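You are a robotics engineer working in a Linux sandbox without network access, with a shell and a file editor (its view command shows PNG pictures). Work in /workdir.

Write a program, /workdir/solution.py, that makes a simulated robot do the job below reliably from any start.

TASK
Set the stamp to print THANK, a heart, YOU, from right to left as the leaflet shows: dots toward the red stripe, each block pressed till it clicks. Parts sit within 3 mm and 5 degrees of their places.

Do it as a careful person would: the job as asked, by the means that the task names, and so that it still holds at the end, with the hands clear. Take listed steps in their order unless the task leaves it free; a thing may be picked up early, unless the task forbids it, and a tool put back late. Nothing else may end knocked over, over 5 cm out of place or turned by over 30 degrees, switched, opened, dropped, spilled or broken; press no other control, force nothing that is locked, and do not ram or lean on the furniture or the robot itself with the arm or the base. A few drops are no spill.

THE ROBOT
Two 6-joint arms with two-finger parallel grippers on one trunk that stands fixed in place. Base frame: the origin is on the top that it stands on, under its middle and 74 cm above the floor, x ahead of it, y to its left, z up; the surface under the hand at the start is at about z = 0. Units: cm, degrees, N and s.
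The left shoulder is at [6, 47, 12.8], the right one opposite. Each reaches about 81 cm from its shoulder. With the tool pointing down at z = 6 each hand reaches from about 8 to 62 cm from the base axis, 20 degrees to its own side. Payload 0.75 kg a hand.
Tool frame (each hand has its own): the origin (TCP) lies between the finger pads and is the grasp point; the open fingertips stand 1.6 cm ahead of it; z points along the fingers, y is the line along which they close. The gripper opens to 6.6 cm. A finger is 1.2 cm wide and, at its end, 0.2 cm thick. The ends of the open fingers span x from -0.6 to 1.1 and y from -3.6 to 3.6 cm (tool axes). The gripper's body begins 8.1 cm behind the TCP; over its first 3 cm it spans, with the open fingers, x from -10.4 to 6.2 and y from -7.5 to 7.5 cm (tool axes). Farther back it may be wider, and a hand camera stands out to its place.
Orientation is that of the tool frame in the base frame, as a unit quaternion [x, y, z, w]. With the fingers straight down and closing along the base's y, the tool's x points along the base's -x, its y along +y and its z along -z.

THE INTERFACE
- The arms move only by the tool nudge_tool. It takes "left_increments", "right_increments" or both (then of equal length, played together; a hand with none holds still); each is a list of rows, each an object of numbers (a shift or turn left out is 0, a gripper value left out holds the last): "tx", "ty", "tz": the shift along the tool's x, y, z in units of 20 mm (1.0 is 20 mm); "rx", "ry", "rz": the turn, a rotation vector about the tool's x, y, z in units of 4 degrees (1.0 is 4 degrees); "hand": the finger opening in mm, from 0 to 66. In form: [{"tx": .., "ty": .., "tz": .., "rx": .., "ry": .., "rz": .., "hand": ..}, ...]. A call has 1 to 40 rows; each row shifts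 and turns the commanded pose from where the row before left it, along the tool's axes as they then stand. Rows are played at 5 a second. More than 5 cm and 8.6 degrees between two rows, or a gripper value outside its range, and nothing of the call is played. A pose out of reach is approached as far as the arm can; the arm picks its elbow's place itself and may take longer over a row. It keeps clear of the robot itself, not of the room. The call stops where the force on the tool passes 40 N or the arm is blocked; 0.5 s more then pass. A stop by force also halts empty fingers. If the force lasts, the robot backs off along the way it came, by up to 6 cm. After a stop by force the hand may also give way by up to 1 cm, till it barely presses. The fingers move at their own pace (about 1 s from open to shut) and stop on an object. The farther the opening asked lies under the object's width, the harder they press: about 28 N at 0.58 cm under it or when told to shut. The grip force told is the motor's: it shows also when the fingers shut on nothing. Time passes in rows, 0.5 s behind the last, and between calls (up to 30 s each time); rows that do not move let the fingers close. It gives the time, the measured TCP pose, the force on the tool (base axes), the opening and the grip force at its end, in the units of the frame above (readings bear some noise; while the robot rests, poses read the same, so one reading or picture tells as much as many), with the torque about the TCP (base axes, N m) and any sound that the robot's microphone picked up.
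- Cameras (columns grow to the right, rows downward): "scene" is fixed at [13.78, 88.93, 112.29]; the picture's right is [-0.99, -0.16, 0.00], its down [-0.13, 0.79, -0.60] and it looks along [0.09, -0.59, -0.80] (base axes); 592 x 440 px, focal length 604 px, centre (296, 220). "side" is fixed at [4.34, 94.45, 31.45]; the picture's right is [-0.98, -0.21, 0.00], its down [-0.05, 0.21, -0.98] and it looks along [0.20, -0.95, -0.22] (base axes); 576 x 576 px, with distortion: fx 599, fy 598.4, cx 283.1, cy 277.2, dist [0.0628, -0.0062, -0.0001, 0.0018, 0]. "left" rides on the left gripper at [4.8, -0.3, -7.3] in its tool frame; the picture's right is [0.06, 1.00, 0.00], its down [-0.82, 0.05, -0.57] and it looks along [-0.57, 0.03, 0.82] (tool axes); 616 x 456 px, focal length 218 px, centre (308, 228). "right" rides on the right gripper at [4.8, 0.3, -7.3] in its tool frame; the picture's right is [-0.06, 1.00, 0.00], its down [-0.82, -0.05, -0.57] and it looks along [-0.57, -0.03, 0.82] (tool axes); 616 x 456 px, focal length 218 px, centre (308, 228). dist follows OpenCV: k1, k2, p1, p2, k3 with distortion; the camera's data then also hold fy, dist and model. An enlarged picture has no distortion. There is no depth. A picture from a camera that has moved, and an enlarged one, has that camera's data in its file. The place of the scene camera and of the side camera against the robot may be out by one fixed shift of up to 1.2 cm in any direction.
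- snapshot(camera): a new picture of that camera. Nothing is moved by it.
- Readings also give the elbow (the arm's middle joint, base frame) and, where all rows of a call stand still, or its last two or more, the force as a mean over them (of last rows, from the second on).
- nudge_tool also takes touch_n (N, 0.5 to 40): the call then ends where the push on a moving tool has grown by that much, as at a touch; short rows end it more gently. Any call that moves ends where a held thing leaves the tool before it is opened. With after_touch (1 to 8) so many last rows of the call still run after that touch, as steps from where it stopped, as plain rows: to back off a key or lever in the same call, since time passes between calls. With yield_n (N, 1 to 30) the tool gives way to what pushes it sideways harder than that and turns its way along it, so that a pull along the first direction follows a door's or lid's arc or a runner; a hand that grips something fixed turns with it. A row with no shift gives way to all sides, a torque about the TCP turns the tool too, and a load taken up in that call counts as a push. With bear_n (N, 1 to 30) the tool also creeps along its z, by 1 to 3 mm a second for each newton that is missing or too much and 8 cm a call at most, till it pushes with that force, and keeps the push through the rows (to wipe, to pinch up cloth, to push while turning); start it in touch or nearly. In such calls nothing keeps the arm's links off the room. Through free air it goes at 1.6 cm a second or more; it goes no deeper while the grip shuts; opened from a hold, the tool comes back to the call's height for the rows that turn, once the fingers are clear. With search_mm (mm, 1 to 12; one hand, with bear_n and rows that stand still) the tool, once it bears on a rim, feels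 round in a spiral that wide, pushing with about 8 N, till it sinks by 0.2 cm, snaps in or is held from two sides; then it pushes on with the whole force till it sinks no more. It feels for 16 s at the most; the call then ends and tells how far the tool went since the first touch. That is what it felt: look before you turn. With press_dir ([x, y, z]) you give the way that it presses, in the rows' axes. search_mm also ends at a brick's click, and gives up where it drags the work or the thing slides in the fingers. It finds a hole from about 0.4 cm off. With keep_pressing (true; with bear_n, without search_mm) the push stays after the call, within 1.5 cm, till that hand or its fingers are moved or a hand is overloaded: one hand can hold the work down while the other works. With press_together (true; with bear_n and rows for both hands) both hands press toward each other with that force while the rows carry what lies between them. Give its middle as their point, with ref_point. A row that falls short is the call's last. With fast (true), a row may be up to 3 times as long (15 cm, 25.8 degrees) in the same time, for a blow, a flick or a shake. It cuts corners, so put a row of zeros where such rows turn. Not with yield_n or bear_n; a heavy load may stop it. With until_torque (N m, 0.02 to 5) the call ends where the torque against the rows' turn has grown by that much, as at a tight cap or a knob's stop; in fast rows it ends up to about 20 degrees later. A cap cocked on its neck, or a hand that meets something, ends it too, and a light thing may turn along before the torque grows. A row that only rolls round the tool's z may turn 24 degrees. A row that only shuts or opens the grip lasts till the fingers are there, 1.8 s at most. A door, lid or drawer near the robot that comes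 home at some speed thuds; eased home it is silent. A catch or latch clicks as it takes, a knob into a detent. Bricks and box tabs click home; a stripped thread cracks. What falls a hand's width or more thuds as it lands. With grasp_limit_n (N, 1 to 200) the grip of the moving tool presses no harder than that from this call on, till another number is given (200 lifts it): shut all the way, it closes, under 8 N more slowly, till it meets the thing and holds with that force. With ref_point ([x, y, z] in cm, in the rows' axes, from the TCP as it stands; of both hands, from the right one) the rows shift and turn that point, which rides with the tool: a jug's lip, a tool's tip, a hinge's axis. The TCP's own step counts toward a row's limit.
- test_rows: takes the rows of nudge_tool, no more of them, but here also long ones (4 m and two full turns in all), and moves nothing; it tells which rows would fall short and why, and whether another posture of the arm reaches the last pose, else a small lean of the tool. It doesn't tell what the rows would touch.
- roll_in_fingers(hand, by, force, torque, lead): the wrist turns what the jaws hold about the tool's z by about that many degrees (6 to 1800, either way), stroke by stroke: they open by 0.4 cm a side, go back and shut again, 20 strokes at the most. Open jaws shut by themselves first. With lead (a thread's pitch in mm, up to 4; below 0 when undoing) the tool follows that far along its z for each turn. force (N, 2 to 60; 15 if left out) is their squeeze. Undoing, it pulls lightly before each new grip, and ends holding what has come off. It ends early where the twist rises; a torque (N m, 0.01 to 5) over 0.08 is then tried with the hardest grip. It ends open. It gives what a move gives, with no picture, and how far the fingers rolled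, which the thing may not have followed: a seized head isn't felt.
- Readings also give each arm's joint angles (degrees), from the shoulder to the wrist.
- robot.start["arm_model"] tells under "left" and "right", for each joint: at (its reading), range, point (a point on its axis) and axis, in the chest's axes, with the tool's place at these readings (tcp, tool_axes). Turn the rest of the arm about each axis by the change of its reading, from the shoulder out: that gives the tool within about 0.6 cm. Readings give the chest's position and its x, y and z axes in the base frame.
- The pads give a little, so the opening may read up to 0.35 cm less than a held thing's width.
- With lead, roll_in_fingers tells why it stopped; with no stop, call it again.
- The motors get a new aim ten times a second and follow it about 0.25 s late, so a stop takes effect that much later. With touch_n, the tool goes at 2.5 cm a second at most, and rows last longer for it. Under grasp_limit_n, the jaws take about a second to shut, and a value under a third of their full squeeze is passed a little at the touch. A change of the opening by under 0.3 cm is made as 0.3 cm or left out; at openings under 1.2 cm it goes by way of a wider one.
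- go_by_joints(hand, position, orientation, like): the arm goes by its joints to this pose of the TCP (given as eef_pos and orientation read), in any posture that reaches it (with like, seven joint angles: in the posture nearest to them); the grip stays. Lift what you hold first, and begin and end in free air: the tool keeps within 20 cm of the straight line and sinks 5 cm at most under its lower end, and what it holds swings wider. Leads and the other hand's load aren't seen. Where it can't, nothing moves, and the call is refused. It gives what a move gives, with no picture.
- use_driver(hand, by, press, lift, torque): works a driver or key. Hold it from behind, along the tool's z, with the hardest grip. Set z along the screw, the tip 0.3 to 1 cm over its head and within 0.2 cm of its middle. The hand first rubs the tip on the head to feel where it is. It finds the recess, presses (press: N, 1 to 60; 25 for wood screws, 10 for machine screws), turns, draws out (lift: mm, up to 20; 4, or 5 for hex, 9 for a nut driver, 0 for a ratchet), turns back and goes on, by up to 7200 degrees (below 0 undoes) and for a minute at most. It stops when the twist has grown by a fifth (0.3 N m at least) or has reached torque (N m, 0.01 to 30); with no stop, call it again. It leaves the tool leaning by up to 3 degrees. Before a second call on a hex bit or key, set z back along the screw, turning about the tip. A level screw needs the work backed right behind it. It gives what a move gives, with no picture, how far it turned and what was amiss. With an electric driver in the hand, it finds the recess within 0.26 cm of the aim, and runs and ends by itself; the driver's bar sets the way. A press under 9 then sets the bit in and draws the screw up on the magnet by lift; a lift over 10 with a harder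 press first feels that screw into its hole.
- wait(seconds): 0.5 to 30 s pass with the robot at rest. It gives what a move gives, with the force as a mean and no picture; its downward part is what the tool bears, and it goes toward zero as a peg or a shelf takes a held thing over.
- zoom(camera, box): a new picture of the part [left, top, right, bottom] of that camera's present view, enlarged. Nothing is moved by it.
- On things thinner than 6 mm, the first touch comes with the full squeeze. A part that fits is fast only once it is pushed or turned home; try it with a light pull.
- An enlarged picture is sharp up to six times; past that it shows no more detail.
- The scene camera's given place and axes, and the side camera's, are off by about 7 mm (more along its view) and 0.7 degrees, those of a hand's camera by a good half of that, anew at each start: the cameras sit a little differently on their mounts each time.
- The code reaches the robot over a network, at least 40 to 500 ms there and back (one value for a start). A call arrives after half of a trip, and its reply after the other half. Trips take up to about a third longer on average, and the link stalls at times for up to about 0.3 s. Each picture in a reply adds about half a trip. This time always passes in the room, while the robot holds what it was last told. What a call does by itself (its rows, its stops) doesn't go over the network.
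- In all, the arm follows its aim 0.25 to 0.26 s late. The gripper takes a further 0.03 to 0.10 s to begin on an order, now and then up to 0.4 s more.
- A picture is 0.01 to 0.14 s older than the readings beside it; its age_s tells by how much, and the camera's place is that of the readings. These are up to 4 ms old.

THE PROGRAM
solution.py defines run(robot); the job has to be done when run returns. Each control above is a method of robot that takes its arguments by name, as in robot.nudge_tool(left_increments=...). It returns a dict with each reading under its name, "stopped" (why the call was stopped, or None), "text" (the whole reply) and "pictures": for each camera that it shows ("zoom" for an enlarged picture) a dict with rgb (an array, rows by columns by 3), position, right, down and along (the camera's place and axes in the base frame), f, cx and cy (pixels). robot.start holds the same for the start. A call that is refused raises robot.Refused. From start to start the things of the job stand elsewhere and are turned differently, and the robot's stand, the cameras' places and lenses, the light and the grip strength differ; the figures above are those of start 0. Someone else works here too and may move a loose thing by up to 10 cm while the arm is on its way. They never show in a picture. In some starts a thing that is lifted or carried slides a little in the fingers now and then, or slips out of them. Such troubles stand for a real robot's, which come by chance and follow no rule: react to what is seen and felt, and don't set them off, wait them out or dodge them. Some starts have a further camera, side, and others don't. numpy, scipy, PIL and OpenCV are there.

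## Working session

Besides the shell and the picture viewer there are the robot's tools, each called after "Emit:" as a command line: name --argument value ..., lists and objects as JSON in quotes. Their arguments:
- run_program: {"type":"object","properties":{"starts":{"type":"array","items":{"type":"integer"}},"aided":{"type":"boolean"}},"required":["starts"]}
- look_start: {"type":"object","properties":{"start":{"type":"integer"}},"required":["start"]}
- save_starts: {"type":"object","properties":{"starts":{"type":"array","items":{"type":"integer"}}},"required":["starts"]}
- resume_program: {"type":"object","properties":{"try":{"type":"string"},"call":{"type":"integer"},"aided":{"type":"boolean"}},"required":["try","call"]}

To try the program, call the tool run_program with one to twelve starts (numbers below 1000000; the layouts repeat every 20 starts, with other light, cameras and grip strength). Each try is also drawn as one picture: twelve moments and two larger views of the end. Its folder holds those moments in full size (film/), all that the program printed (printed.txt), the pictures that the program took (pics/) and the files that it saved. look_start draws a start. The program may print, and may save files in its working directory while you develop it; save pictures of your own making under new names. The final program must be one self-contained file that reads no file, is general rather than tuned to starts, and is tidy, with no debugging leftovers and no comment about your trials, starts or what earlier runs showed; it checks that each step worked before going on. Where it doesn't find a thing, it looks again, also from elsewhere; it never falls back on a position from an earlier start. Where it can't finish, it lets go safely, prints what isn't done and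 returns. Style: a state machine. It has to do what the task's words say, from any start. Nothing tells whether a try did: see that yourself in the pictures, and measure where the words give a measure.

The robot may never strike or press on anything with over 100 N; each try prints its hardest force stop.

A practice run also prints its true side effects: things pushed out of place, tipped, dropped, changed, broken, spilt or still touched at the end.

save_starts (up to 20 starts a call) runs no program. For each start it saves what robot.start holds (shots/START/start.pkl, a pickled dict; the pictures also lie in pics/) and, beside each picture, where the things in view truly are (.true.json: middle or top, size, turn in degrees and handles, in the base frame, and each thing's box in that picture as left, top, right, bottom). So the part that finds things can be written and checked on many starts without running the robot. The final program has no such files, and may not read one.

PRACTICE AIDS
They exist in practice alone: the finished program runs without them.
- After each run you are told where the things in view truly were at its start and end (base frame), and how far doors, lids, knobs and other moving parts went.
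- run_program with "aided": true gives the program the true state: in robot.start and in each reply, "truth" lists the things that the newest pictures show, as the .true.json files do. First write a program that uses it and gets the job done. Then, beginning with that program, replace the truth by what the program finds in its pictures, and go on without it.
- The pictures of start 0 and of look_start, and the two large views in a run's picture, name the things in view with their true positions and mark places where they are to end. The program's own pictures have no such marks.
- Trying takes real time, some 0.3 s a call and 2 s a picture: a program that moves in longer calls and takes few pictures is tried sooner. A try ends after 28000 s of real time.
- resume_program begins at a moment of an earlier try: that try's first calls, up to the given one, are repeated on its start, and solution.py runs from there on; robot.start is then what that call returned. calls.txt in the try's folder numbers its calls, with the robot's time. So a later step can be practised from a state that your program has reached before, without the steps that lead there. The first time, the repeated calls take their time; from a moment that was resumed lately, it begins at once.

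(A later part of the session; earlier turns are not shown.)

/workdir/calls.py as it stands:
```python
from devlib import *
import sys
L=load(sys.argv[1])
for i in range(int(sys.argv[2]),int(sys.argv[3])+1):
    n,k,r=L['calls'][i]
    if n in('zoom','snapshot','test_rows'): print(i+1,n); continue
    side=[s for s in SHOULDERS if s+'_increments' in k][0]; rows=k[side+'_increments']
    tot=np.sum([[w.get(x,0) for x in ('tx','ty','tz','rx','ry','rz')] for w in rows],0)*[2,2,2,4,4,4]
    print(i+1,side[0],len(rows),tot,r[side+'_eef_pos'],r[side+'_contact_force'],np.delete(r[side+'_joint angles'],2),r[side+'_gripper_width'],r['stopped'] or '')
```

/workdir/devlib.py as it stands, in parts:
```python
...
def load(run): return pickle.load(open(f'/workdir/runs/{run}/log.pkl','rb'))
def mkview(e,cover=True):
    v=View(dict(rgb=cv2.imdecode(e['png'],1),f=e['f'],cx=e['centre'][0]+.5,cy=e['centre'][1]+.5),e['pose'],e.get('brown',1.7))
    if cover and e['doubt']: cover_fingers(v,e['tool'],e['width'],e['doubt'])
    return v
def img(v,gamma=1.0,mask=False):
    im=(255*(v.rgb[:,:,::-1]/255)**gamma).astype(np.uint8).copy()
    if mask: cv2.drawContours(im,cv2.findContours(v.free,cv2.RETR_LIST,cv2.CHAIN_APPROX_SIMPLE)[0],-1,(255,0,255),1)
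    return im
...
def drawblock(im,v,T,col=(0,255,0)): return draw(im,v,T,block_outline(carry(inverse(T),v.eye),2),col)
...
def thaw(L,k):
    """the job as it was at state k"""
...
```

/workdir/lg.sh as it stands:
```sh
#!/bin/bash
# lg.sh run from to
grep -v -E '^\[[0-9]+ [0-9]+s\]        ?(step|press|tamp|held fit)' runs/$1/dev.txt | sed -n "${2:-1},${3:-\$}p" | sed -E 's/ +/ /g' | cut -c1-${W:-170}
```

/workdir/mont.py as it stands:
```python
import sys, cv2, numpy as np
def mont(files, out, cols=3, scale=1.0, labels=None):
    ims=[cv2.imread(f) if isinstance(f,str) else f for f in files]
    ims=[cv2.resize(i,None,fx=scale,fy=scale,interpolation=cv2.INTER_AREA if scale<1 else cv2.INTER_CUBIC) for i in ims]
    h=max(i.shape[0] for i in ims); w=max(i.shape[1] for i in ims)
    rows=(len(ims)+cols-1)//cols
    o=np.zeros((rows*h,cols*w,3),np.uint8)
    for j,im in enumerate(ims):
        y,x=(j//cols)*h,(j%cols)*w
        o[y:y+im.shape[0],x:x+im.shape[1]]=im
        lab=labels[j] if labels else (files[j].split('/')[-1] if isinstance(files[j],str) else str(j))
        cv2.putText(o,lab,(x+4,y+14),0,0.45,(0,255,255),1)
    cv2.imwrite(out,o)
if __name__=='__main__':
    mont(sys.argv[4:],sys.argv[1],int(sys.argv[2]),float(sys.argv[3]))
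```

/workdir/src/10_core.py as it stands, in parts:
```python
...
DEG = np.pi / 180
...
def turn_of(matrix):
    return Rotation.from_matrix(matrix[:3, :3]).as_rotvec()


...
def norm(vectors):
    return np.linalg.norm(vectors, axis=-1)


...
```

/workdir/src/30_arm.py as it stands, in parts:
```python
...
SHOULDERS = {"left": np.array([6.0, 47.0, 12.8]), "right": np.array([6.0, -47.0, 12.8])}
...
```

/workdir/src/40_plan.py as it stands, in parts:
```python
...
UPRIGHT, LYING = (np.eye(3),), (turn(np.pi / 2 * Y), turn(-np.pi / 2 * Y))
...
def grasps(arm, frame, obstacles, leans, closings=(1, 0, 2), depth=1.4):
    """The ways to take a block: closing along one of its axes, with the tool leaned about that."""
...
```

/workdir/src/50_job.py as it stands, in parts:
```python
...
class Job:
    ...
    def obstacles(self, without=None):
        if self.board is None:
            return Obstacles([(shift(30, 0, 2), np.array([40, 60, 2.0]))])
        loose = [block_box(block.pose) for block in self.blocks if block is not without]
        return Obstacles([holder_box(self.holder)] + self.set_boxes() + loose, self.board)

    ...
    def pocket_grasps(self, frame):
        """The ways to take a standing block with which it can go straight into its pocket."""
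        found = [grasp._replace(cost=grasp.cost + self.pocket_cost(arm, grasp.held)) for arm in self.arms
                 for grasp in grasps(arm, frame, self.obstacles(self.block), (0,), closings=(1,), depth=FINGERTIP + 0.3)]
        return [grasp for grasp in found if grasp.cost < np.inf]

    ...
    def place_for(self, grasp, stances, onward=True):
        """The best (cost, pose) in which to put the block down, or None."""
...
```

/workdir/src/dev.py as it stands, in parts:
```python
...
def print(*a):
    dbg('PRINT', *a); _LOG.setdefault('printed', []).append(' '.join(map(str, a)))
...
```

```bash
cd /workdir; echo 12; python3 calls.py 012_start12 609 614; echo 8; python3 calls.py 012_start8 453 458; echo 11;  python3 calls.py 012_start11 727 732; echo 4; python3 calls.py 012_start4 461 466; python3 calls.py 012_start4 805 826; echo 1; python3 calls.py 012_start1 233 239; echo 7; python3 calls.py 012_start7 442 450
```

```text
12
610 snapshot
611 l 3 [ 0.17  0.13  0.53  1.05 -0.9  -0.44] [31.49, -5.24, 6.01] [10.2, -21.3, 0.4] [63.3 55.2 33.   2.1 91.5  2.9] 4.36 
612 zoom
613 l 5 [ 0.    0.11  1.69  0.06 -0.88 -0.18] [31.45, -5.26, 4.41] [9.6, -20.3, -1.0] [63.2 53.7 38.9  2.3 86.1  2.8] 4.36 
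614 l 1 [0. 0. 0. 0. 0. 0.] [31.42, -5.1, 4.43] [-1.7, 3.0, -4.4] [63.2 53.7 39.   2.2 86.5  2.9] 5.76 
615 l 6 [ 0.02 -0.06 -2.78 -0.11  0.96  0.13] [31.44, -5.13, 8.43] [-9.6, 16.9, -2.4] [63.2 53.8 31.1  2.2 94.   2.8] 5.76 
8
454 snapshot
455 r 2 [-0.19  0.07  0.13 -1.9   0.97 -0.44] [22.24, 8.23, 6.07] [4.9, 18.0, -0.3] [73.  54.5 34.2  1.8 92.1 73.6] 4.37 
456 zoom
457 r 5 [-0.17 -0.09  1.92 -0.25 -0.49  0.06] [22.31, 8.21, 4.17] [6.1, 21.0, -0.7] [73.  54.  38.9  1.7 87.6 73. ] 4.37 
458 r 1 [0. 0. 0. 0. 0. 0.] [22.3, 8.18, 4.15] [2.8, 14.0, -1.6] [73.  53.9 39.1  1.7 87.5 73. ] 5.78 
459 r 6 [ 0.1   0.03 -2.74  0.62  0.19 -0.23] [22.33, 8.03, 7.32] [-2.1, -9.0, -4.1] [73.  53.6 33.5  1.4 93.6 73. ] 5.78 
11
728 l 3 [ 0.46 -0.06  0.19  1.73 -0.24  0.04] [35.14, -3.38, 6.05] [11.4, -19.9, 0.3] [59.4 56.7 30.1  1.7 93.5 59.6] 4.39 
729 zoom
730 l 5 [ 0.1   0.05  1.86  0.39 -0.09  0.66] [35.06, -3.52, 4.53] [9.5, -15.4, 0.0] [59.5 56.3 33.7  1.8 89.9 59. ] 4.39 
731 l 2 [ 0.05  0.14  0.33 -0.06  0.03 -0.99] [34.89, -3.3, 3.82] [11.6, -19.4, -1.0] [59.5 55.  37.5  1.9 87.3 59.5] 4.39 
732 l 1 [0. 0. 0. 0. 0. 0.] [34.85, -3.32, 3.83] [11.0, -17.7, 0.3] [59.6 55.  37.6  1.7 87.3 59.8] 5.79 
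733 l 6 [ 0.11 -0.11 -2.65 -0.65  0.12  0.06] [34.77, -3.39, 7.65] [-9.1, 17.7, -3.0] [59.8 55.2 29.8  1.5 94.7 60.3] 5.79 
4
462 l 3 [-0.21  0.58  1.67  1.53  0.18 -0.07] [30.33, -6.3, 6.55] [-5.0, 8.6, 0.7] [64.9 54.2 33.9  1.8 89.7  3.8] 4.41 
463 zoom
464 l 6 [ 0.06  0.22  2.34 -0.03  0.27 -0.11] [30.4, -6.32, 4.08] [2.3, -5.8, 2.6] [64.8 55.4 36.3  1.9 86.7  3.5] 4.41 
465 l 2 [-0.12  0.09 -1.24 -0.22 -1.6  -0.62] [30.37, -5.97, 3.81] [10.2, -20.0, -0.7] [64.7 53.8 40.   1.9 84.4  3.6] 4.41 
466 l 1 [0. 0. 0. 0. 0. 0.] [30.35, -5.92, 3.83] [-0.5, 0.3, -4.0] [64.6 53.7 40.1  1.9 84.5  3.6] 5.77 
467 l 6 [ 0.07 -0.07 -2.66 -0.02  0.94  0.17] [30.52, -5.86, 7.79] [-6.5, 14.6, -1.3] [64.6 53.6 32.7  1.6 91.9  3.6] 5.77 
806 zoom
807 snapshot
808 r 4 [ 0.74  0.71  2.14 -0.89  0.78  1.32] [10.28, -14.32, 4.59] [2.2, 0.9, 3.3] [  60.4    1.7  138.2   62.9   44.2 -117. ] 4.41 
809 zoom
810 r 6 [-0.36 -0.35  2.22  0.59  0.12 -0.34] [9.63, -13.27, 3.37] [0.7, -16.4, 13.8] [  62.9    4.7  137.9   67.1   41.3 -119.4] 4.25 
811 r 1 [0. 0. 0. 0. 0. 0.] [9.38, -13.29, 3.36] [0.1, -15.0, 12.7] [  63.3    4.6  137.9   66.8   41.3 -119.1] 5.5 
812 r 6 [-3.03  0.46 -2.93 -0.34 -0.73 -0.79] [8.85, -13.16, 6.68] [0.4, -0.7, -6.3] [  64.2   -0.9  135.7   59.2   45.  -108.7] 5.66 
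813 test_rows
814 r 16 [  7.15  -1.29  -7.01 -10.29  36.78 -16.93] [18.96, -19.28, 10.41] [0.2, 0.9, 3.2] [ 61.6  -4.2 119.6   5.5  65.6 -89.4] 6.59 
815 zoom
816 test_rows
817 r 16 [ -4.57   1.11   6.37  10.25 -36.3   16.27] [11.2, -14.99, 6.14] [1.4, 1.2, 4.4] [  58.    -1.2  137.6   59.    47.1 -115.1] 6.59 
818 zoom
819 snapshot
820 r 3 [-0.05  0.33  1.88 -0.4   0.01  0.99] [10.14, -14.13, 4.83] [1.4, 0.7, 4.3] [  60.9    1.6  137.8   62.4   44.3 -116.2] 4.41 
821 zoom
822 r 6 [0.36 0.06 2.35 0.31 0.3  0.38] [9.71, -13.4, 3.36] [3.3, -17.7, 23.3] [  62.5    4.6  138.2   67.8   41.4 -120.3] 4.17 
823 r 1 [0. 0. 0. 0. 0. 0.] [9.4, -13.54, 3.38] [0.9, 1.3, -1.4] [  62.7    4.4  138.5   67.6   41.8 -120.2] 5.3 stopped in row 1 (right hand): the force on the tool passed its limit at 44 N (the readings are from after the stop); the commanded pose is now the measured one
824 r 6 [-3.14  0.32 -2.07 -0.7  -0.84 -0.55] [8.63, -13.25, 6.42] [-0.2, 0.6, -5.7] [  64.    -0.5  136.6   61.9   45.  -110.7] 4.52 
825 test_rows
826 r 17 [  7.22  -1.58  -7.44  -9.63  38.96 -17.  ] [19.74, -19.37, 10.6] [1.0, -0.5, 2.5] [ 61.   -3.8 118.7   4.4  66.1 -88.9] 6.59 
827 zoom
1
234 zoom
235 snapshot
236 r 3 [-0.18  0.5   1.76 -0.61 -0.05 -0.03] [22.42, -10.34, 4.65] [-2.3, -5.1, 2.5] [ 80.    7.1 133.1 -82.6  29.7 118.2] 3.08 
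237 zoom
238 r 6 [ 0.16 -0.31  2.5   0.3   0.42  0.36] [23.76, -8.99, 3.96] [-10.4, -16.1, 20.4] [ 78.1  10.5 130.8 -88.7  28.6 122.8] 3.16 
239 r 1 [0. 0. 0. 0. 0. 0.] [24.29, -9.33, 2.91] [-0.3, -1.8, 1.7] [ 76.8  11.9 130.6 -88.3  27.4 122.8] 4.54 
240 r 6 [-2.73 -0.27 -2.1   0.02  0.2   0.87] [24.74, -9.91, 5.26] [0.6, 0.3, -5.4] [ 75.6   7.5 129.4 -74.3  27.7 107.5] 4.54 
7
443 snapshot
444 zoom
445 r 6 [-2.09  0.48  2.07  1.16  1.93 -0.28] [41.2, -19.21, 2.55] [-7.7, -2.4, 2.0] [ 18.8  25.8 110.9  66.6  54.5  55.6] 2.29 
446 r 4 [-0.47  0.24  0.35 -0.54 -0.14  0.04] [41.42, -19.19, 2.41] [-14.9, -4.6, 12.3] [ 18.8  26.1 110.6  66.8  54.2  55.7] 2.29 
447 r 2 [-0.59 -0.48  0.37  0.41 -0.13  0.26] [41.61, -19.15, 2.45] [-6.7, -3.0, 19.5] [ 18.8  26.  110.8  67.7  53.7  55.4] 2.29 
448 r 1 [0. 0. 0. 0. 0. 0.] [41.61, -19.14, 2.46] [-5.9, -2.3, 19.6] [ 18.8  26.  110.8  67.7  53.7  55.4] 2.29 
449 r 6 [ 3.57  0.74 -2.94 -1.25  0.02 -0.57] [41.62, -19.24, 4.97] [-0.9, 0.1, -5.7] [ 18.8  22.7 109.9  64.2  55.4  60.6] 2.29 
450 zoom
451 test_rows
```

```bash
cd /workdir; ./lg.sh 012_start4 | grep -A14 "803 1339s\] pick"; ./lg.sh 012_start1 | grep -A12 "231 416s\] pick"; cat > t12.py <<'E'
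from devlib import *
ims=[];lab=[]
for a in sys.argv[1:]:
    run,c0,c1=a.split(':'); L=load(run)
    for e in L['views']:
        if int(c0)<=e['call']<=int(c1):
            v=mkview(e); job=thaw(L,e['state']); im=img(v,.8,False)
            if job.block is not None: drawblock(im,v,job.block.pose)
            ims.append(im); lab.append(f"{run} {e['n']} c{e['call']} {e['by']}")
mont(ims,'v/a.jpg',3,.9,lab)
E
python3 t12.py 012_start4:806:821 012_start1:234:243
```

```text
[803 1339s] pick U right lean 38 2.4 4.4 2.68 goal [26.04 -0.85 2.2 ]
[806 1346s] view 210 U [ 7.23 -13.11 0.91] [ 0.72 -0.7 -0. ] tilt 0 U
[809 1349s] near (array([ 0.03, -0.02, 0.02]), 0)
[810 1352s] SETBACK pick the right hand met something
[810 1352s] == 168 recover
[812 1355s] == 170 examine
[815 1359s] view 213 U [ 7.41 -13.02 1. ] [ 0.72 -0.69 -0. ] tilt 0 U
[815 1359s] == 173 pick
[815 1359s] pick U right lean 38 2.4 4.4 2.69 goal [26.04 -0.85 2.2 ]
[818 1366s] view 214 U [ 7.23 -13.09 0.92] [ 0.72 -0.7 -0. ] tilt 0 U
[821 1369s] near (array([ 0.02, -0.03, -0.01]), 0)
[822 1371s] SETBACK pick the right hand met something
[822 1371s] == 174 recover
[823 1372s] < nudge_tool stopped in row 1 (right hand): the force on the tool passed its limit at 44 N (the readings are from after the stop); the commanded pose is now t
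[824 1374s] < nudge_tool None ['stops so far: 1, the hardest at 44 N']
[231 416s] pick H right lean 45 2.4 3.1 4.17 goal [30.63 -9.84 2.2 ]
[234 424s] view 69 H [25.28 -9.69 1.69] [-0.83 -0.55 -0. ] tilt 0 H
[237 427s] near (array([-0.02, -0.02, 0.01]), 0)
[238 429s] SETBACK pick the right hand met something
[238 429s] == 51 recover
[240 432s] == 53 examine
[243 439s] view 72 H [27.54 -9.68 1.97] [-0.71 -0.71 -0. ] tilt 0 H
[243 439s] == 56 pick
[243 439s] pick H right lean 52 3.0 5.0 2.11 goal [32.65 -7.86 1.7 ]
[246 449s] view 73 H [27.34 -9.76 2.04] [-0.71 -0.7 0. ] tilt 0 None
[249 452s] near (array([-0.02, 0. , -0. ]), 0)
[252 457s] at [-0.08 -0.04 0.07] gripped 2.89
[253 459s] == 57 carry_on
```

View /workdir/v/a.jpg

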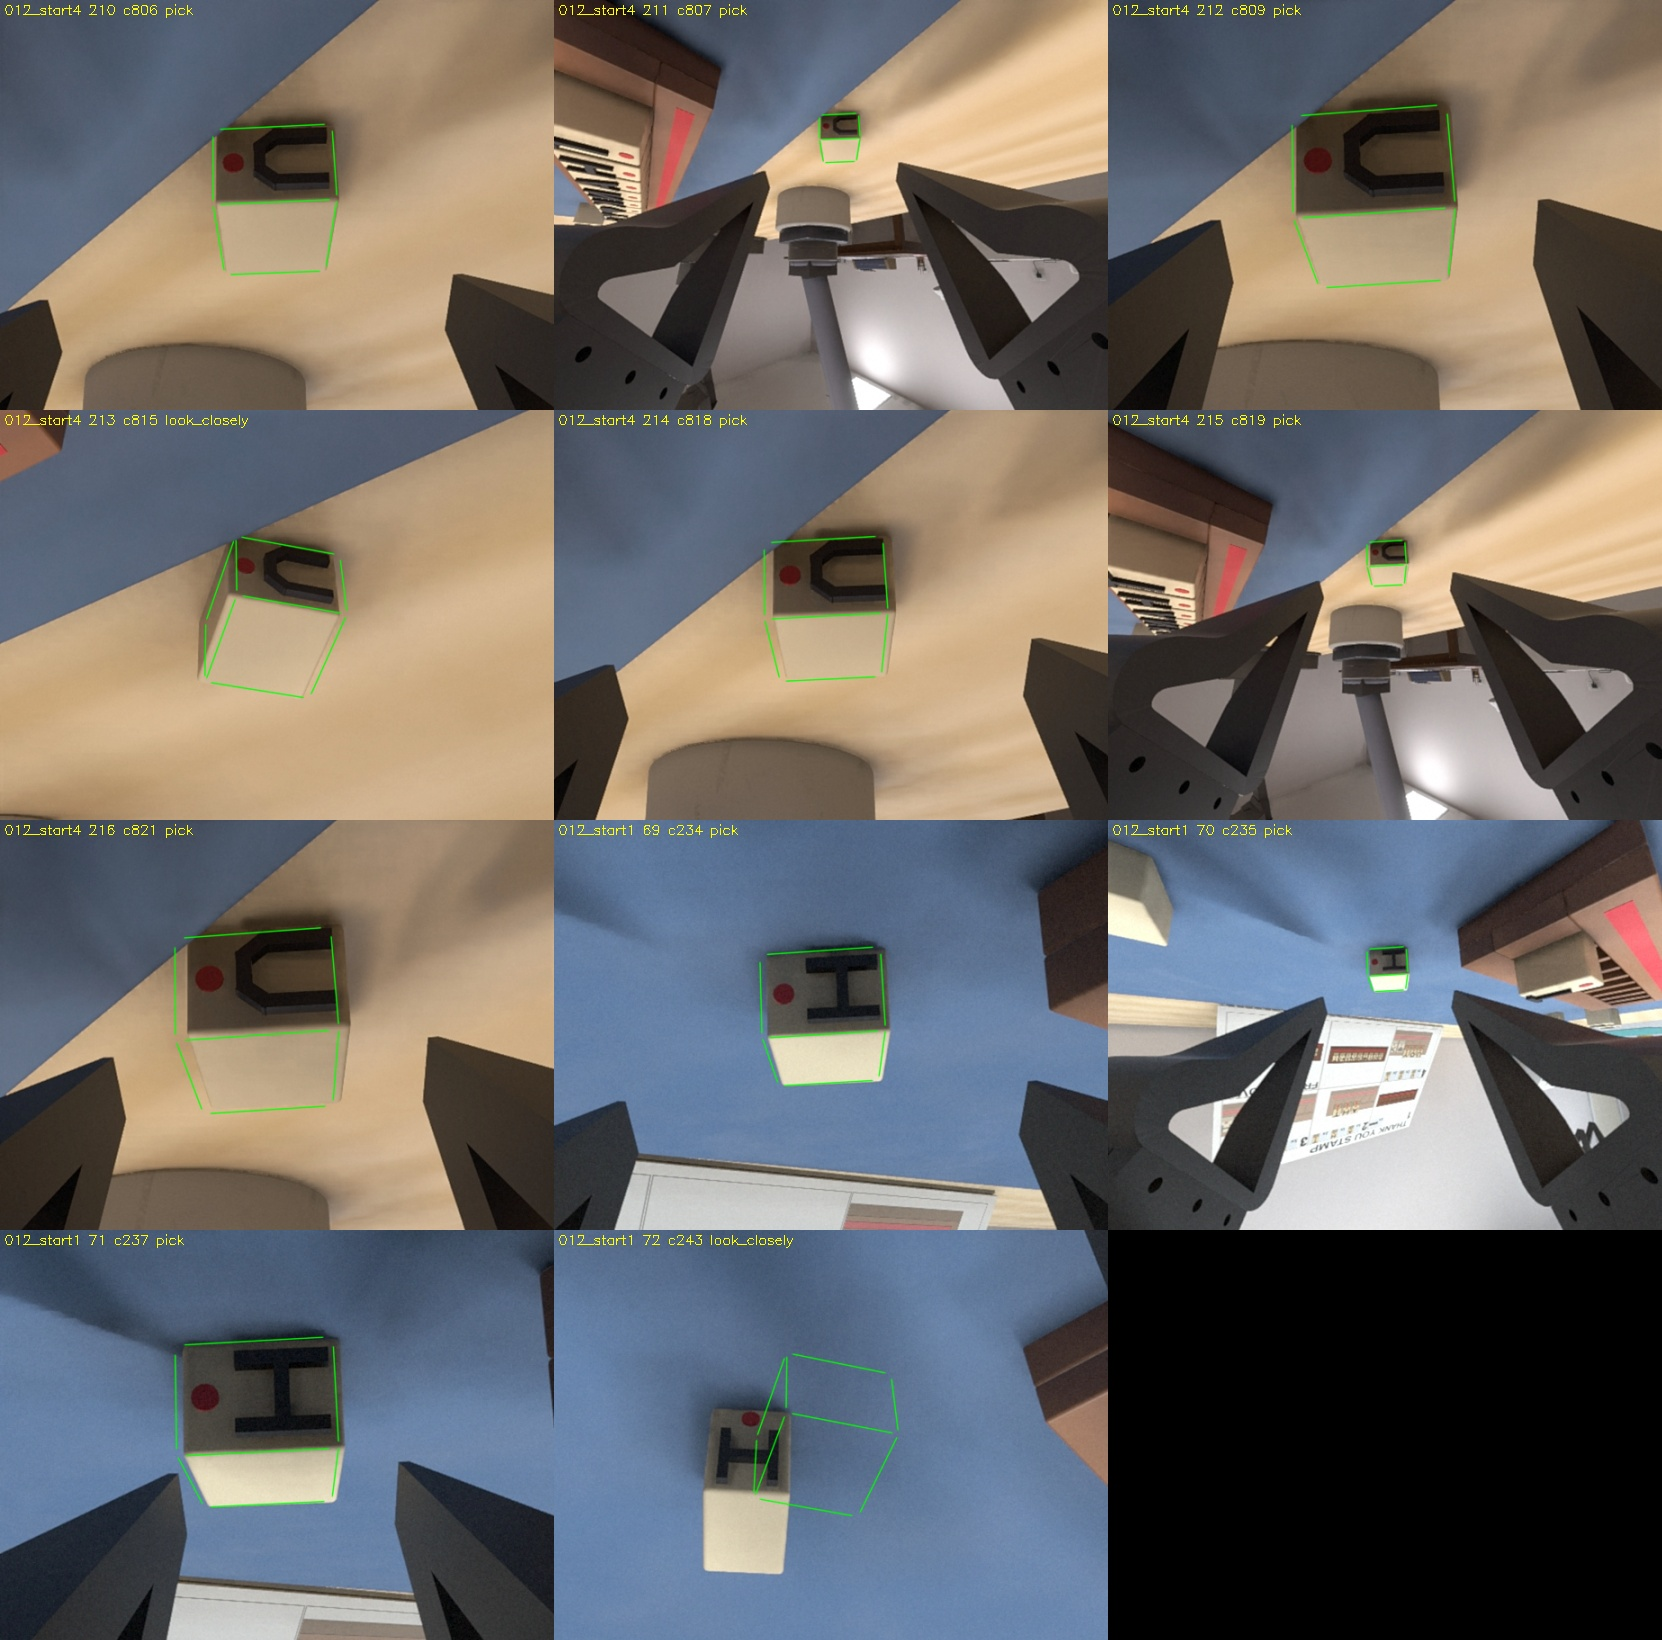

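```bash
cd /workdir; cat > t13.py <<'E'
from devlib import *
L=load('012_start9'); job=thaw(L,100); print(L['states'][100][1], job.board[0][:3,3], job.board[1], job.holder[:3,3])
frame,obst=job.block.pose,job.obstacles(job.block)
for arm in job.arms:
    print(arm.side,len(arm.barred), arm.offsets/DEG)
    for g in grasps(arm,frame,obst,(45,-45,38,-38,52,-52)):
        p=job.place_for(g,UPRIGHT,False); q=job.place_for(g,UPRIGHT,True)
        print('  ',g.span,g.opening,round(g.cost,2),g.held[:3,2],p and (p[0],p[1][:3,3],turn_of(p[1])/DEG), q and q[0])
        if p:
            print('      pocket grasps',[(x.arm.side,round(x.cost,2)) for x in job.pocket_grasps(p[1])])
seat=job.seat(job.home); print(seat[:3,3])
for arm in job.arms:
    print(arm.side, norm((seat[:3,3]-SHOULDERS[arm.side])[:2]))
E
python3 t13.py; for s in 0 1 2 4 5 6 7 8 9 10 11 12; do python3 - <<E
import sys; sys.argv=['x']
from devlib import *
L=load('012_start$s'); job=thaw(L,6); t=L['truth']
b=[v for k,v in t.items() if 'board' in k][0]; h=[v for k,v in t.items() if 'holder' in k][0]
print($s, job.board[0][:3,3], job.board[1], job.holder[:3,3], b.get('middle'), b.get('size'), h.get('middle'))
E
done
```

```text
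plan [31.54 -6.98  0.4 ] [35.94 16.28  0.4 ] [23.1  -6.98  2.94]
left 0 [ 1.07 -0.21  0.62 -2.54 -0.56 -1.56]
   2.4 4.4 3.0 [ 0.79 -0.    0.62] None None
   3.0 4.2 3.51 [ 0.  1. -0.] None None
   3.0 4.2 3.31 [-0.  1. -0.] None None
   3.0 5.0 2.25 [-0.  1.  0.] None None
   3.0 4.2 3.66 [-0. -1. -0.] None None
   3.0 4.2 3.21 [ 0. -1. -0.] None None
right 0 [-1.2  -0.16  0.45  1.57  0.37  1.11]
   2.4 4.4 2.34 [ 0.79 -0.    0.62] None None
   2.4 4.4 3.15 [-0.71  0.    0.71] None None
   2.4 4.4 2.2 [-0.79  0.    0.62] None None
   3.0 5.0 2.55 [-0.  1.  0.] None None
[23.11 -9.17  3.35]
left 58.72148753540679
right 41.515804071964475
0 [36.66  8.17  0.4 ] [35.81 16.15  0.4 ] [28.41  8.24  3.  ] None [72.0, 33.0, 0.8] None
1 [26.59  2.79  0.4 ] [35.92 16.31  0.4 ] [18.09  2.82  3.  ] None [72.0, 33.0, 0.8] None
2 [31.93  3.48  0.4 ] [35.68 16.28  0.4 ] [23.3   3.41  3.  ] None [72.0, 33.0, 0.8] None
4 [25.96 -1.89  0.4 ] [35.55 16.41  0.4 ] [17.21 -1.88  3.  ] None [72.0, 33.0, 0.8] None
5 [36.6  -1.94  0.4 ] [35.94 16.28  0.4 ] [28.23 -1.99  3.  ] None [72.0, 33.0, 0.8] None
6 [27.19 -2.04  0.4 ] [35.94 16.15  0.4 ] [18.94 -2.06  3.  ] None [72.0, 33.0, 0.8] None
7 [ 37.06 -11.79   0.4 ] [35.81 16.28  0.4 ] [ 28.69 -11.71   3.  ] None [72.0, 33.0, 0.8] None
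8 [31.45 -6.88  0.4 ] [35.81 16.28  0.4 ] [22.82 -7.01  3.  ] None [72.0, 33.0, 0.8] None
9 [31.54 -6.98  0.4 ] [35.94 16.28  0.4 ] [23.17 -7.02  3.  ] None [72.0, 33.0, 0.8] None
10 [35.96  3.22  0.4 ] [35.94 16.41  0.4 ] [27.46  3.2   3.  ] None [72.0, 33.0, 0.8] None
11 [37.15  3.35  0.4 ] [35.94 16.15  0.4 ] [28.65  3.28  3.  ] None [72.0, 33.0, 0.8] None
12 [31.09 -1.75  0.4 ] [35.68 16.17  0.4 ] [22.57 -1.86  3.  ] None [72.0, 33.0, 0.8] None
```

```bash
cd /workdir; cat src/20_blocks.py
```

```text
# ---------------------------------------------------------------- finding blocks

ROUNDING = 0.08
CORNERS = np.array(list(product((-1, 1), repeat=3)))
FACES = np.vstack([np.eye(3), -np.eye(3)])
SEAMS = np.array([(a, b) for a, b in combinations(FACES, 2) if a @ b == 0])  # each edge, by its two faces
SEAM_POINTS = BLOCK * (SEAMS.sum(1)[:, None] + np.cross(SEAMS[:, 0], SEAMS[:, 1])[:, None] * [[-0.6], [0], [0.6]])
FACE_POINTS = BLOCK * np.array([[face + 0.75 * (a * np.roll(face, 1) + b * np.roll(face, 2))
                                 for a, b in product((-1, 1), repeat=2)] for face in FACES])
STANCES = (np.eye(3), turn(np.pi / 2 * Y), turn(np.pi / 2 * X))


def block_outline(eye, reach):
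    edges = []
    for a, b in SEAMS:
        along, middle = np.cross(a, b), (a + b) * (BLOCK - ROUNDING)
        facing = sorted(unit(eye - face * BLOCK) @ face for face in (a, b))
        if facing[1] > 0 and not 0 < facing[0] < 0.15:
            out = unit(a + b if facing[0] > 0 else np.cross(along, eye - middle))
            out *= np.sign(out @ (a + b))
            middle, half = middle + ROUNDING * out, along * (BLOCK - 0.15)
            edges.append(Edge(middle - half, middle + half, out, ANY_CHANGE))
    return edges


def edge_field(rgb, free):
    """The sharp edges of a picture, faint or strong alike, as vectors at twice their normal's angle."""
    logs = np.log(blurred(rgb, 0.7) + 12)
    layers = np.dstack([logs.mean(2), 1.2 * (logs[..., 0] - logs[..., 2])])
    field = ((np.gradient(layers, axis=1) + 1j * np.gradient(layers, axis=0)) ** 2).sum(2)
    size = np.sqrt(np.abs(field))
    ridge = np.maximum(size - blurred(size, 2), 0)
    field *= ridge / (0.7 * cv2.dilate(ridge, np.ones((3, 3))) + 0.3 * ridge + 0.006) / (size ** 2 + 1e-9)
    return np.dstack([field.real, field.imag]) * cv2.erode(free.astype(np.uint8), np.ones((5, 5)))[..., None]


def beige(rgb, brown):
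    red, green, blue = np.moveaxis(blurred(rgb, 0.7) + 3, 2, 0)
    return (red > 1.02 * blue) & (red < 0.93 * brown * green) & (green > 0.98 * blue) & (red > 0.22 * np.percentile(red, 98))


class Patch(View):
    """The part of a view round a point, seen straight on and made ready to score block poses."""

    def __init__(self, view, at, span, scale=12):
        along, distance, count = unit(at - view.eye), norm(at - view.eye), int(span * scale)
        right = unit(np.cross(view.pose[:3, 1], along))
        axes = np.column_stack([right, np.cross(along, right), along])
        pixels = view.project(at + (np.indices((count, count)).T - (count - 1) / 2) / scale @ axes[:, :2].T)
        rgb = view.sample(pixels, blurred(view.rgb, 0.4 * view.f / distance / scale))
        super().__init__({"rgb": rgb, "f": scale * distance, "cx": count / 2, "cy": count / 2}, pose(axes, view.eye))
        self.free = view.shows(pixels).astype(np.uint8)
        field, colour = edge_field(rgb, self.free), blurred(beige(rgb, view.brown) | (self.free == 0), 1)
        self.coarse, self.fine = (np.dstack([blurred(field, sigma) * (0.6 + sigma), colour, self.free]).astype(np.float32)
                                  for sigma in (2, 0.8))

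    def scores(self, maps, axes, middles):
        """How well a block in each of these poses would explain the edges and colours."""
        facing = np.einsum("ni,nij->nj", self.eye - middles, axes) @ FACES.T - np.tile(BLOCK, 2)
        facing = np.maximum(facing / norm(self.eye - middles)[:, None], 0)
        sides = facing[:, (SEAMS @ FACES.T).argmax(2)]
        points = np.vstack([SEAM_POINTS.reshape(-1, 3), FACE_POINTS.reshape(-1, 3)])
        pixels = self.project(points @ axes.transpose(0, 2, 1) + middles[:, None])
        values = self.sample(pixels, maps)
        seams, faces = values[:, :36].reshape(-1, 12, 3, 4).mean(2), values[:, 36:].reshape(-1, 6, 4, 4).mean(2)
        runs = (pixels[:, 2:36:3] - pixels[:, :36:3]) @ np.array([1, 1j]) + 1e-6
        matches = -((seams[..., 0] - 1j * seams[..., 1]) * (runs / np.abs(runs)) ** 2).real
        weights = np.abs(runs) * np.where(sides.min(2) > 0, np.minimum(3 * sides.min(2), 0.7), sides.max(2) > 0)
        edges = (weights * matches).sum(1) / (weights * (0.3 + 0.7 * seams[..., 3])).sum(1)
        return edges * (facing * faces[..., 2]).sum(1) / facing.sum(1)

    def climb(self, axes, middles, depth_step, tilt_cost):
        """The best (score, pose) that random steps from the best of these poses lead to."""
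        rng, scores = np.random.default_rng(0), self.scores(self.coarse, axes, middles)
        for spread in (1, 1, 1, 0.8, 0.6, 0.45, 0.3, 0.2):
            order = np.argsort(-scores)[:int(3 + 12 * spread)]
            picks = np.r_[order, rng.choice(order, 300)]
            moves = rng.normal(size=(len(picks), 6)) * spread * (np.arange(len(picks)) >= len(order))[:, None]
            axes = Rotation.from_rotvec(moves[:, :3] * (4, 4, 6) * DEG).as_matrix() @ axes[picks]
            middles = middles[picks] + moves[:, 3:] * (0.12, 0.12, depth_step) @ self.pose[:3, :3].T
            scores = self.scores(self.coarse if spread > 0.7 else self.fine, axes, middles) * (1 - tilt_cost * tilt_of(axes))
        return scores.max(), pose(axes[scores.argmax()], middles[scores.argmax()])


def tilt_of(frame):
    """How far a block is from resting flat on one of its faces."""
    return np.arccos(np.minimum(np.abs(frame[..., 2, :3]).max(-1), 1))


def half_height(frame):
    return np.abs(frame[2, :3]) @ BLOCK


def guess_blocks(view, near, radius, floor, leans=(0 * Z,)):
    """Likely poses of a block within the radius of a point, as (score, pose), the best first.

    floor(points) tells the height that a block would rest on; leans are the tilts to start from.
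    """
    patch, steps = Patch(view, near, 2 * radius + 7), np.arange(-radius, radius + 0.01, 0.33)
    spots = near + np.array([(x, y, 0) for x, y in product(steps, steps) if np.hypot(x, y) <= radius])
    guesses = []
    for stance, lean in product(STANCES, leans):
        around = np.mean([floor(spots + 2 * norm(lean) * way) for way in (X, -X, Y, -Y)], 0)
        spots[:, 2] = half_height(stance) + around + 0.4 * norm(lean)
        turned = np.array([turn(lean) @ turn(yaw * Z) @ stance for yaw in np.arange(0, 180, 12) * DEG])
        guesses.append(patch.climb(np.repeat(turned, len(spots), 0), np.tile(spots, (len(turned), 1)), 0.0, 0.3))
    return sorted(guesses, key=lambda guess: -guess[0])


def fit_block(view, guess, boxes=(), trust=(6 * DEG, 6 * DEG, 0.3), slack=0.15):
    scale = view.f / norm(guess[:3, 3] - view.eye)
    reaches = [max(2, round(share * slack * scale)) for share in (1, 0.6, 0.4, 0.3)]
    return fit_edges(view, guess, block_outline, reaches, 0.08, boxes, trust)


def squared(frame, axis):
    """The pose turned so that the nearest of its axes lies along this one."""
    nearest = frame[:3, np.abs(axis @ frame[:3, :3]).argmax()]
    lean = np.cross(nearest * np.sign(nearest @ axis), axis)
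    return pose(turn(unit(lean) * np.arcsin(norm(lean))) @ frame[:3, :3], frame[:3, 3])


def rested(view, fit, boxes):
    """A fitted pose laid flat, if it is nearly so and the picture agrees."""
    if tilt_of(fit.pose) > 11 * DEG:
        return fit.pose
    flat = fit_block(view, squared(fit.pose, Z), boxes, trust=(0.3 * DEG, 6 * DEG, 0.3))
    return squared(flat.pose, Z) if flat.share > fit.share - 0.2 or tilt_of(fit.pose) < 5 * DEG else fit.pose


def locate_block(view, near, floor, boxes, expected=(), radius=1.7):
    """The exact pose of the resting block that a close picture shows near a point, or None."""
    guesses = guess_blocks(view, near, radius, floor, [18 * DEG * axis for axis in (0 * Z, X, -X, Y, -Y)])[:6]
    for frame in expected:
        score, frame = Patch(view, near, 10).climb(frame[None, :3, :3], frame[None, :3, 3], 0.1, 0.3)
        guesses.append((score + 0.05, frame))
    best, best_merit = None, 0.0
    for score, guess in guesses:
        fit = fit_block(view, guess, boxes)
        merit = fit.share + score - 0.3 * tilt_of(fit.pose) - 0.2 * gap(fit.pose, guess)[0]
        if score > 0.35 and fit.share > 0.62 and fit.count > 70 and merit > best_merit:
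            best, best_merit = fit, merit
    return None if best is None else rested(view, best, boxes)


def track_block(view, guess, boxes):
    """The exact pose of a resting block that is near the guessed one, or None."""
    rng = np.random.default_rng(0)
    axes = Rotation.from_rotvec(rng.normal(size=(3000, 3)) * 7 * DEG).as_matrix() @ guess[:3, :3]
    score, frame = Patch(view, guess[:3, 3], 9).climb(axes, guess[:3, 3] + rng.normal(size=(3000, 3)) * 0.3, 0.12, 0.0)
    fits = [fit_block(view, start, boxes, slack=0.12) for start in (guess, frame, pose(guess[:3, :3], frame[:3, 3]))]
    fit = max(fits, key=lambda fit: fit.share + fit.count / 500 - gap(fit.pose, guess)[1])
    return rested(view, fit, boxes) if score > 0.35 and fit.share > 0.62 and fit.count > 60 else None


def overflow(view, frame):
    """The share of a band round a block's outline that still has the block's colour."""
    masks = []
    for grow in (-0.15, 0.04, 0.2):
        outline = cv2.convexHull(view.project(carry(frame, CORNERS * (BLOCK + grow))).astype(np.int32))
        masks.append(cv2.fillConvexPoly(np.zeros(view.free.shape, np.uint8), outline, 1))
    if not masks[0].any():
        return 1.0
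    own = np.median(view.rgb[masks[0] > 0][::20], axis=0)
    band = np.log((view.rgb[masks[2] > masks[1]] + 5) / (own + 5))
    return ((np.ptp(band, axis=1) < 0.1) & (np.abs(band[:, 0]) < 0.35)).sum() / (len(band) + 1)


def find_held(view, tool, held, boxes):
    """The pose, in the tool's axes, of a block that may have slid or turned between the fingers, or None."""
    def best(starts):
        fits = (fit_block(view, start, boxes, slack=0.1) for start in starts)
        return max(((fit.share + min(fit.count, 200) / 500 - 1.5 * overflow(view, fit.pose)
                     - 0.3 * gap(fit.pose, tool @ held)[1], fit) for fit in fits), key=lambda pair: pair[0])

    def far_starts():
        patch = Patch(view, carry(tool, held[:3, 3]), 8, scale=20)
        middles = carry(tool, held[:3, 3] + list(product(np.arange(-1.2, 1.21, 0.06), [0], np.arange(-1.5, 1.21, 0.1))))
        for angle in np.arange(-60, 61, 6) * DEG:
            axes = tool[:3, :3] @ turn(angle * Y) @ held[:3, :3]
            middle = middles[patch.scores(patch.fine, np.tile(axes, (len(middles), 1, 1)), middles).argmax()]
            yield from (pose(axes, middle + nearer * unit(view.eye - middle)) for nearer in (0, 0.15, 0.3))

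    view.free[:] = 1  # the fingers hide nothing that lies between them
    held = shift(y=-held[1, 3]) @ squared(held, Y)
    merit, fit = best(tool @ shift(x, 0, z) @ held for x, z in product((0, -0.08, 0.08), (0, -0.13, 0.13, 0.26, 0.4, 0.55)))
    if merit < 1.05:
        far_merit, far_fit = best(far_starts())
        fit = far_fit if far_merit > merit + 0.05 else fit
    found = inverse(tool) @ fit.pose
    dbg('      held fit', fit.share, fit.count, merit)
    return found if fit.share > 0.62 and fit.count > 80 and abs(found[1, 3]) < 0.3 else None


def like(frame, model):
    """The same block pose, with its axes named as nearly as possible like the model's."""
    flips = [np.diag([*signs, 1.0]) for signs in ((1, 1, 1), (1, -1, -1), (-1, 1, -1), (-1, -1, 1))]
    return min((frame @ flip for flip in flips), key=lambda option: gap(option, model)[1])


def find_board(views, holder, step=0.25):
    """The blue board round the holder as a box (pose, half sizes), from all the views together."""
    flat = step * (np.indices((560, 360)).T - (280, 180))
    points = carry(holder, np.dstack([flat, np.full(flat.shape[:2], BOARD_TOP - HOLDER_TOP)]))
    votes = np.zeros(flat.shape[:2])
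    for view in views:
        pixels = view.project(points)
        red, _, blue = np.moveaxis(view.sample(pixels, blurred(view.rgb, 1)), 2, 0)
        steep = view.shows(pixels) * np.maximum(unit(view.eye - points)[..., 2] - 0.4, 0)
        votes += steep * np.where(blue > 1.1 * red + 6, 1.0, np.where(red > 60, -1.0, 0.0))
    blue = cv2.morphologyEx((votes > 0).astype(np.uint8), cv2.MORPH_OPEN, np.ones((9, 9)))
    _, labels, stats, _ = cv2.connectedComponentsWithStats(blue)
    if len(stats) < 2 or stats[1:, 4].max() * step ** 2 < 500:
        return None
    cells = flat[labels == 1 + stats[1:, 4].argmax()].astype(np.float32)
    angle = ((cv2.minAreaRect(cells)[2] + 45) % 90 - 45) * DEG
    low, high = np.percentile(cells @ turn(angle * Z)[:2, :2], (2, 98), axis=0)
    middle = holder @ pose(turn(angle * Z)) @ shift(*(low + high) / 2, BOARD_TOP / 2 - HOLDER_TOP)
    return middle, np.r_[(high - low) / 2 / 0.96, BOARD_TOP / 2]


def spot_blocks(view, region, floor, step=0.12):
    """The rough poses of the blocks in a wide picture, as (score, pose); region(points) tells where to look."""
    spread = int(1.1 * view.eye[2] / step)
    points = np.dstack([step * (np.indices((2 * spread,) * 2).T - spread) + view.eye[:2], np.full((2 * spread,) * 2, 2.0)])
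    pixels = view.project(points)
    rgb = view.sample(pixels, blurred(view.rgb, 0.4 * view.f / view.eye[2] * step))
    field = edge_field(rgb, view.shows(pixels)) * cv2.dilate(beige(rgb, view.brown).astype(np.uint8), np.ones((5, 5)))[..., None]
    corners = blurred(norm(field), 1.2 / step) - norm(blurred(field, 1.2 / step))
    peaks = np.argwhere((corners == cv2.dilate(corners, np.ones((13, 13)))) & (corners > 0.035))
    seeds = points[tuple(peaks.T)]
    seeds = seeds[region(seeds) & view.shows(view.project(seeds))]
    guesses = [guess_blocks(view, seed, 1.7, floor)[0] for seed in seeds]
    found = []
    for score, frame in sorted(guesses, key=lambda guess: -guess[0]):
        if score > 0.36 and all(gap(frame, other)[0] > 1.9 for _, other in found):
            found.append((score, frame))
    return found


# ---------------------------------------------------------------- reading letters

# The raised strokes, mirrored as type is, on a grid from -1 to 1 each way.
STROKES = {
    "T": [[(-1, 1), (1, 1)], [(0, 1), (0, -1)]],
    "H": [[(-1, -1), (-1, 1)], [(1, -1), (1, 1)], [(-1, 0), (1, 0)]],
    "A": [[(-1, -1), (0, 1), (1, -1)], [(-0.6, -0.35), (0.6, -0.35)]],
    "N": [[(1, -1), (1, 1), (-1, -1), (-1, 1)]],
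    "K": [[(1, -1), (1, 1)], [(-1, 1), (1, -0.15)], [(0.4, 0.2), (-1, -1)]],
    "heart": [[(0, -0.9), (-1.1, 0.2), (-1, 0.7), (-0.55, 0.85), (0, 0.6), (0.55, 0.85), (1, 0.7), (1.1, 0.2), (0, -0.9)]],
    "Y": [[(-1, 1), (0, 0), (1, 1)], [(0, 0), (0, -1)]],
    "O": [[(np.cos(angle), np.sin(angle)) for angle in np.arange(13) * 30 * DEG]],
    "U": [[(-1, 1), (-1, -0.45), (-0.65, -0.9), (0, -1.03), (0.65, -0.9), (1, -0.45), (1, 1)]],
    "E": [[(-1, 1), (1, 1), (1, -1), (-1, -1)], [(-0.55, 0), (1, 0)]],
    "L": [[(1, 1), (1, -1), (-1, -1)]],
    "V": [[(-1, 1), (0, -1), (1, 1)]],
}
DOT = np.array([0, -0.88, BLOCK[2] + 0.03])
FACE_STEP, FACE_MIDDLE = 0.03, np.array([28, 38])


def letter_picture(letter, eye):
    """Where a raised letter hides its block's end from an eye, which is given in the block's axes."""
    picture = np.zeros(2 * FACE_MIDDLE[::-1] + 1, np.uint8)
    for stroke, height in product(STROKES[letter], np.linspace(0, RELIEF, 6)):
        points = np.array(stroke) * (0.53, 0.61) + (0, 0.26) - height * eye[:2] / (eye[2] - BLOCK[2])
        line = [np.round(8 * (points / FACE_STEP + FACE_MIDDLE)).astype(np.int32)]
        cv2.polylines(picture, line, False, 1, 6, shift=3)
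        if letter == "heart":
            cv2.fillPoly(picture, line, 1, shift=3)
    return blurred(picture, 1)


def face_picture(view, frame):
    """The colours of a block's +z end, against its own light parts, and the share of it in view."""
    flat = FACE_STEP * (np.indices(2 * FACE_MIDDLE + 1).T - FACE_MIDDLE)
    pixels = view.project(carry(frame, np.dstack([flat, np.full(flat.shape[:2], BLOCK[2])])))
    rgb = blurred(view.sample(pixels), 0.8) + 3
    return rgb / np.percentile(rgb[4:-4, 4:-4], 80, axis=(0, 1)), view.shows(pixels).mean()


Reading = namedtuple("Reading", "pose letter")


def read_block(view, frame):
    """What a picture tells of a block: its pose with z out of the letter's end, and the letter.

    The letter is None if only the blank end shows or the strokes are unclear. If the picture
    tells nothing of either end, None is returned.
    """
    if carry(inverse(frame), view.eye)[2] < 0:
        frame = frame @ pose(turn(np.pi * X))
    if unit(carry(inverse(frame), view.eye) - BLOCK[2] * Z)[2] < 0.25:
        return None
    colours, share = face_picture(view, frame)
    inner = colours[5:-5, 5:-5]
    red = blurred(inner[..., 0] > 1.6 * inner[..., 1], 4)
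    if share < 0.9:
        return None
    if red.max() < 0.3:
        blank = (inner[..., 0] < 0.55).mean() < 0.03
        return Reading(frame @ pose(turn(np.pi * X)), None) if blank else None
    if red.argmax() > red.size / 2:
        frame, colours = frame @ pose(turn(np.pi * Z)), colours[::-1, ::-1]
    dark = np.clip((0.8 - colours[12:-3, 3:-3, 0]) / 0.3, 0, 1)
    eye = carry(inverse(frame), view.eye)
    matches = sorted((cv2.matchTemplate(letter_picture(letter, eye)[9:], dark.astype(np.float32), cv2.TM_CCOEFF_NORMED).max(), letter)
                     for letter in STROKES)
    (second, _), (best, letter) = matches[-2:]
    return Reading(frame, letter if best > 0.75 and 1 - second > 1.8 * (1 - best) else None)
```

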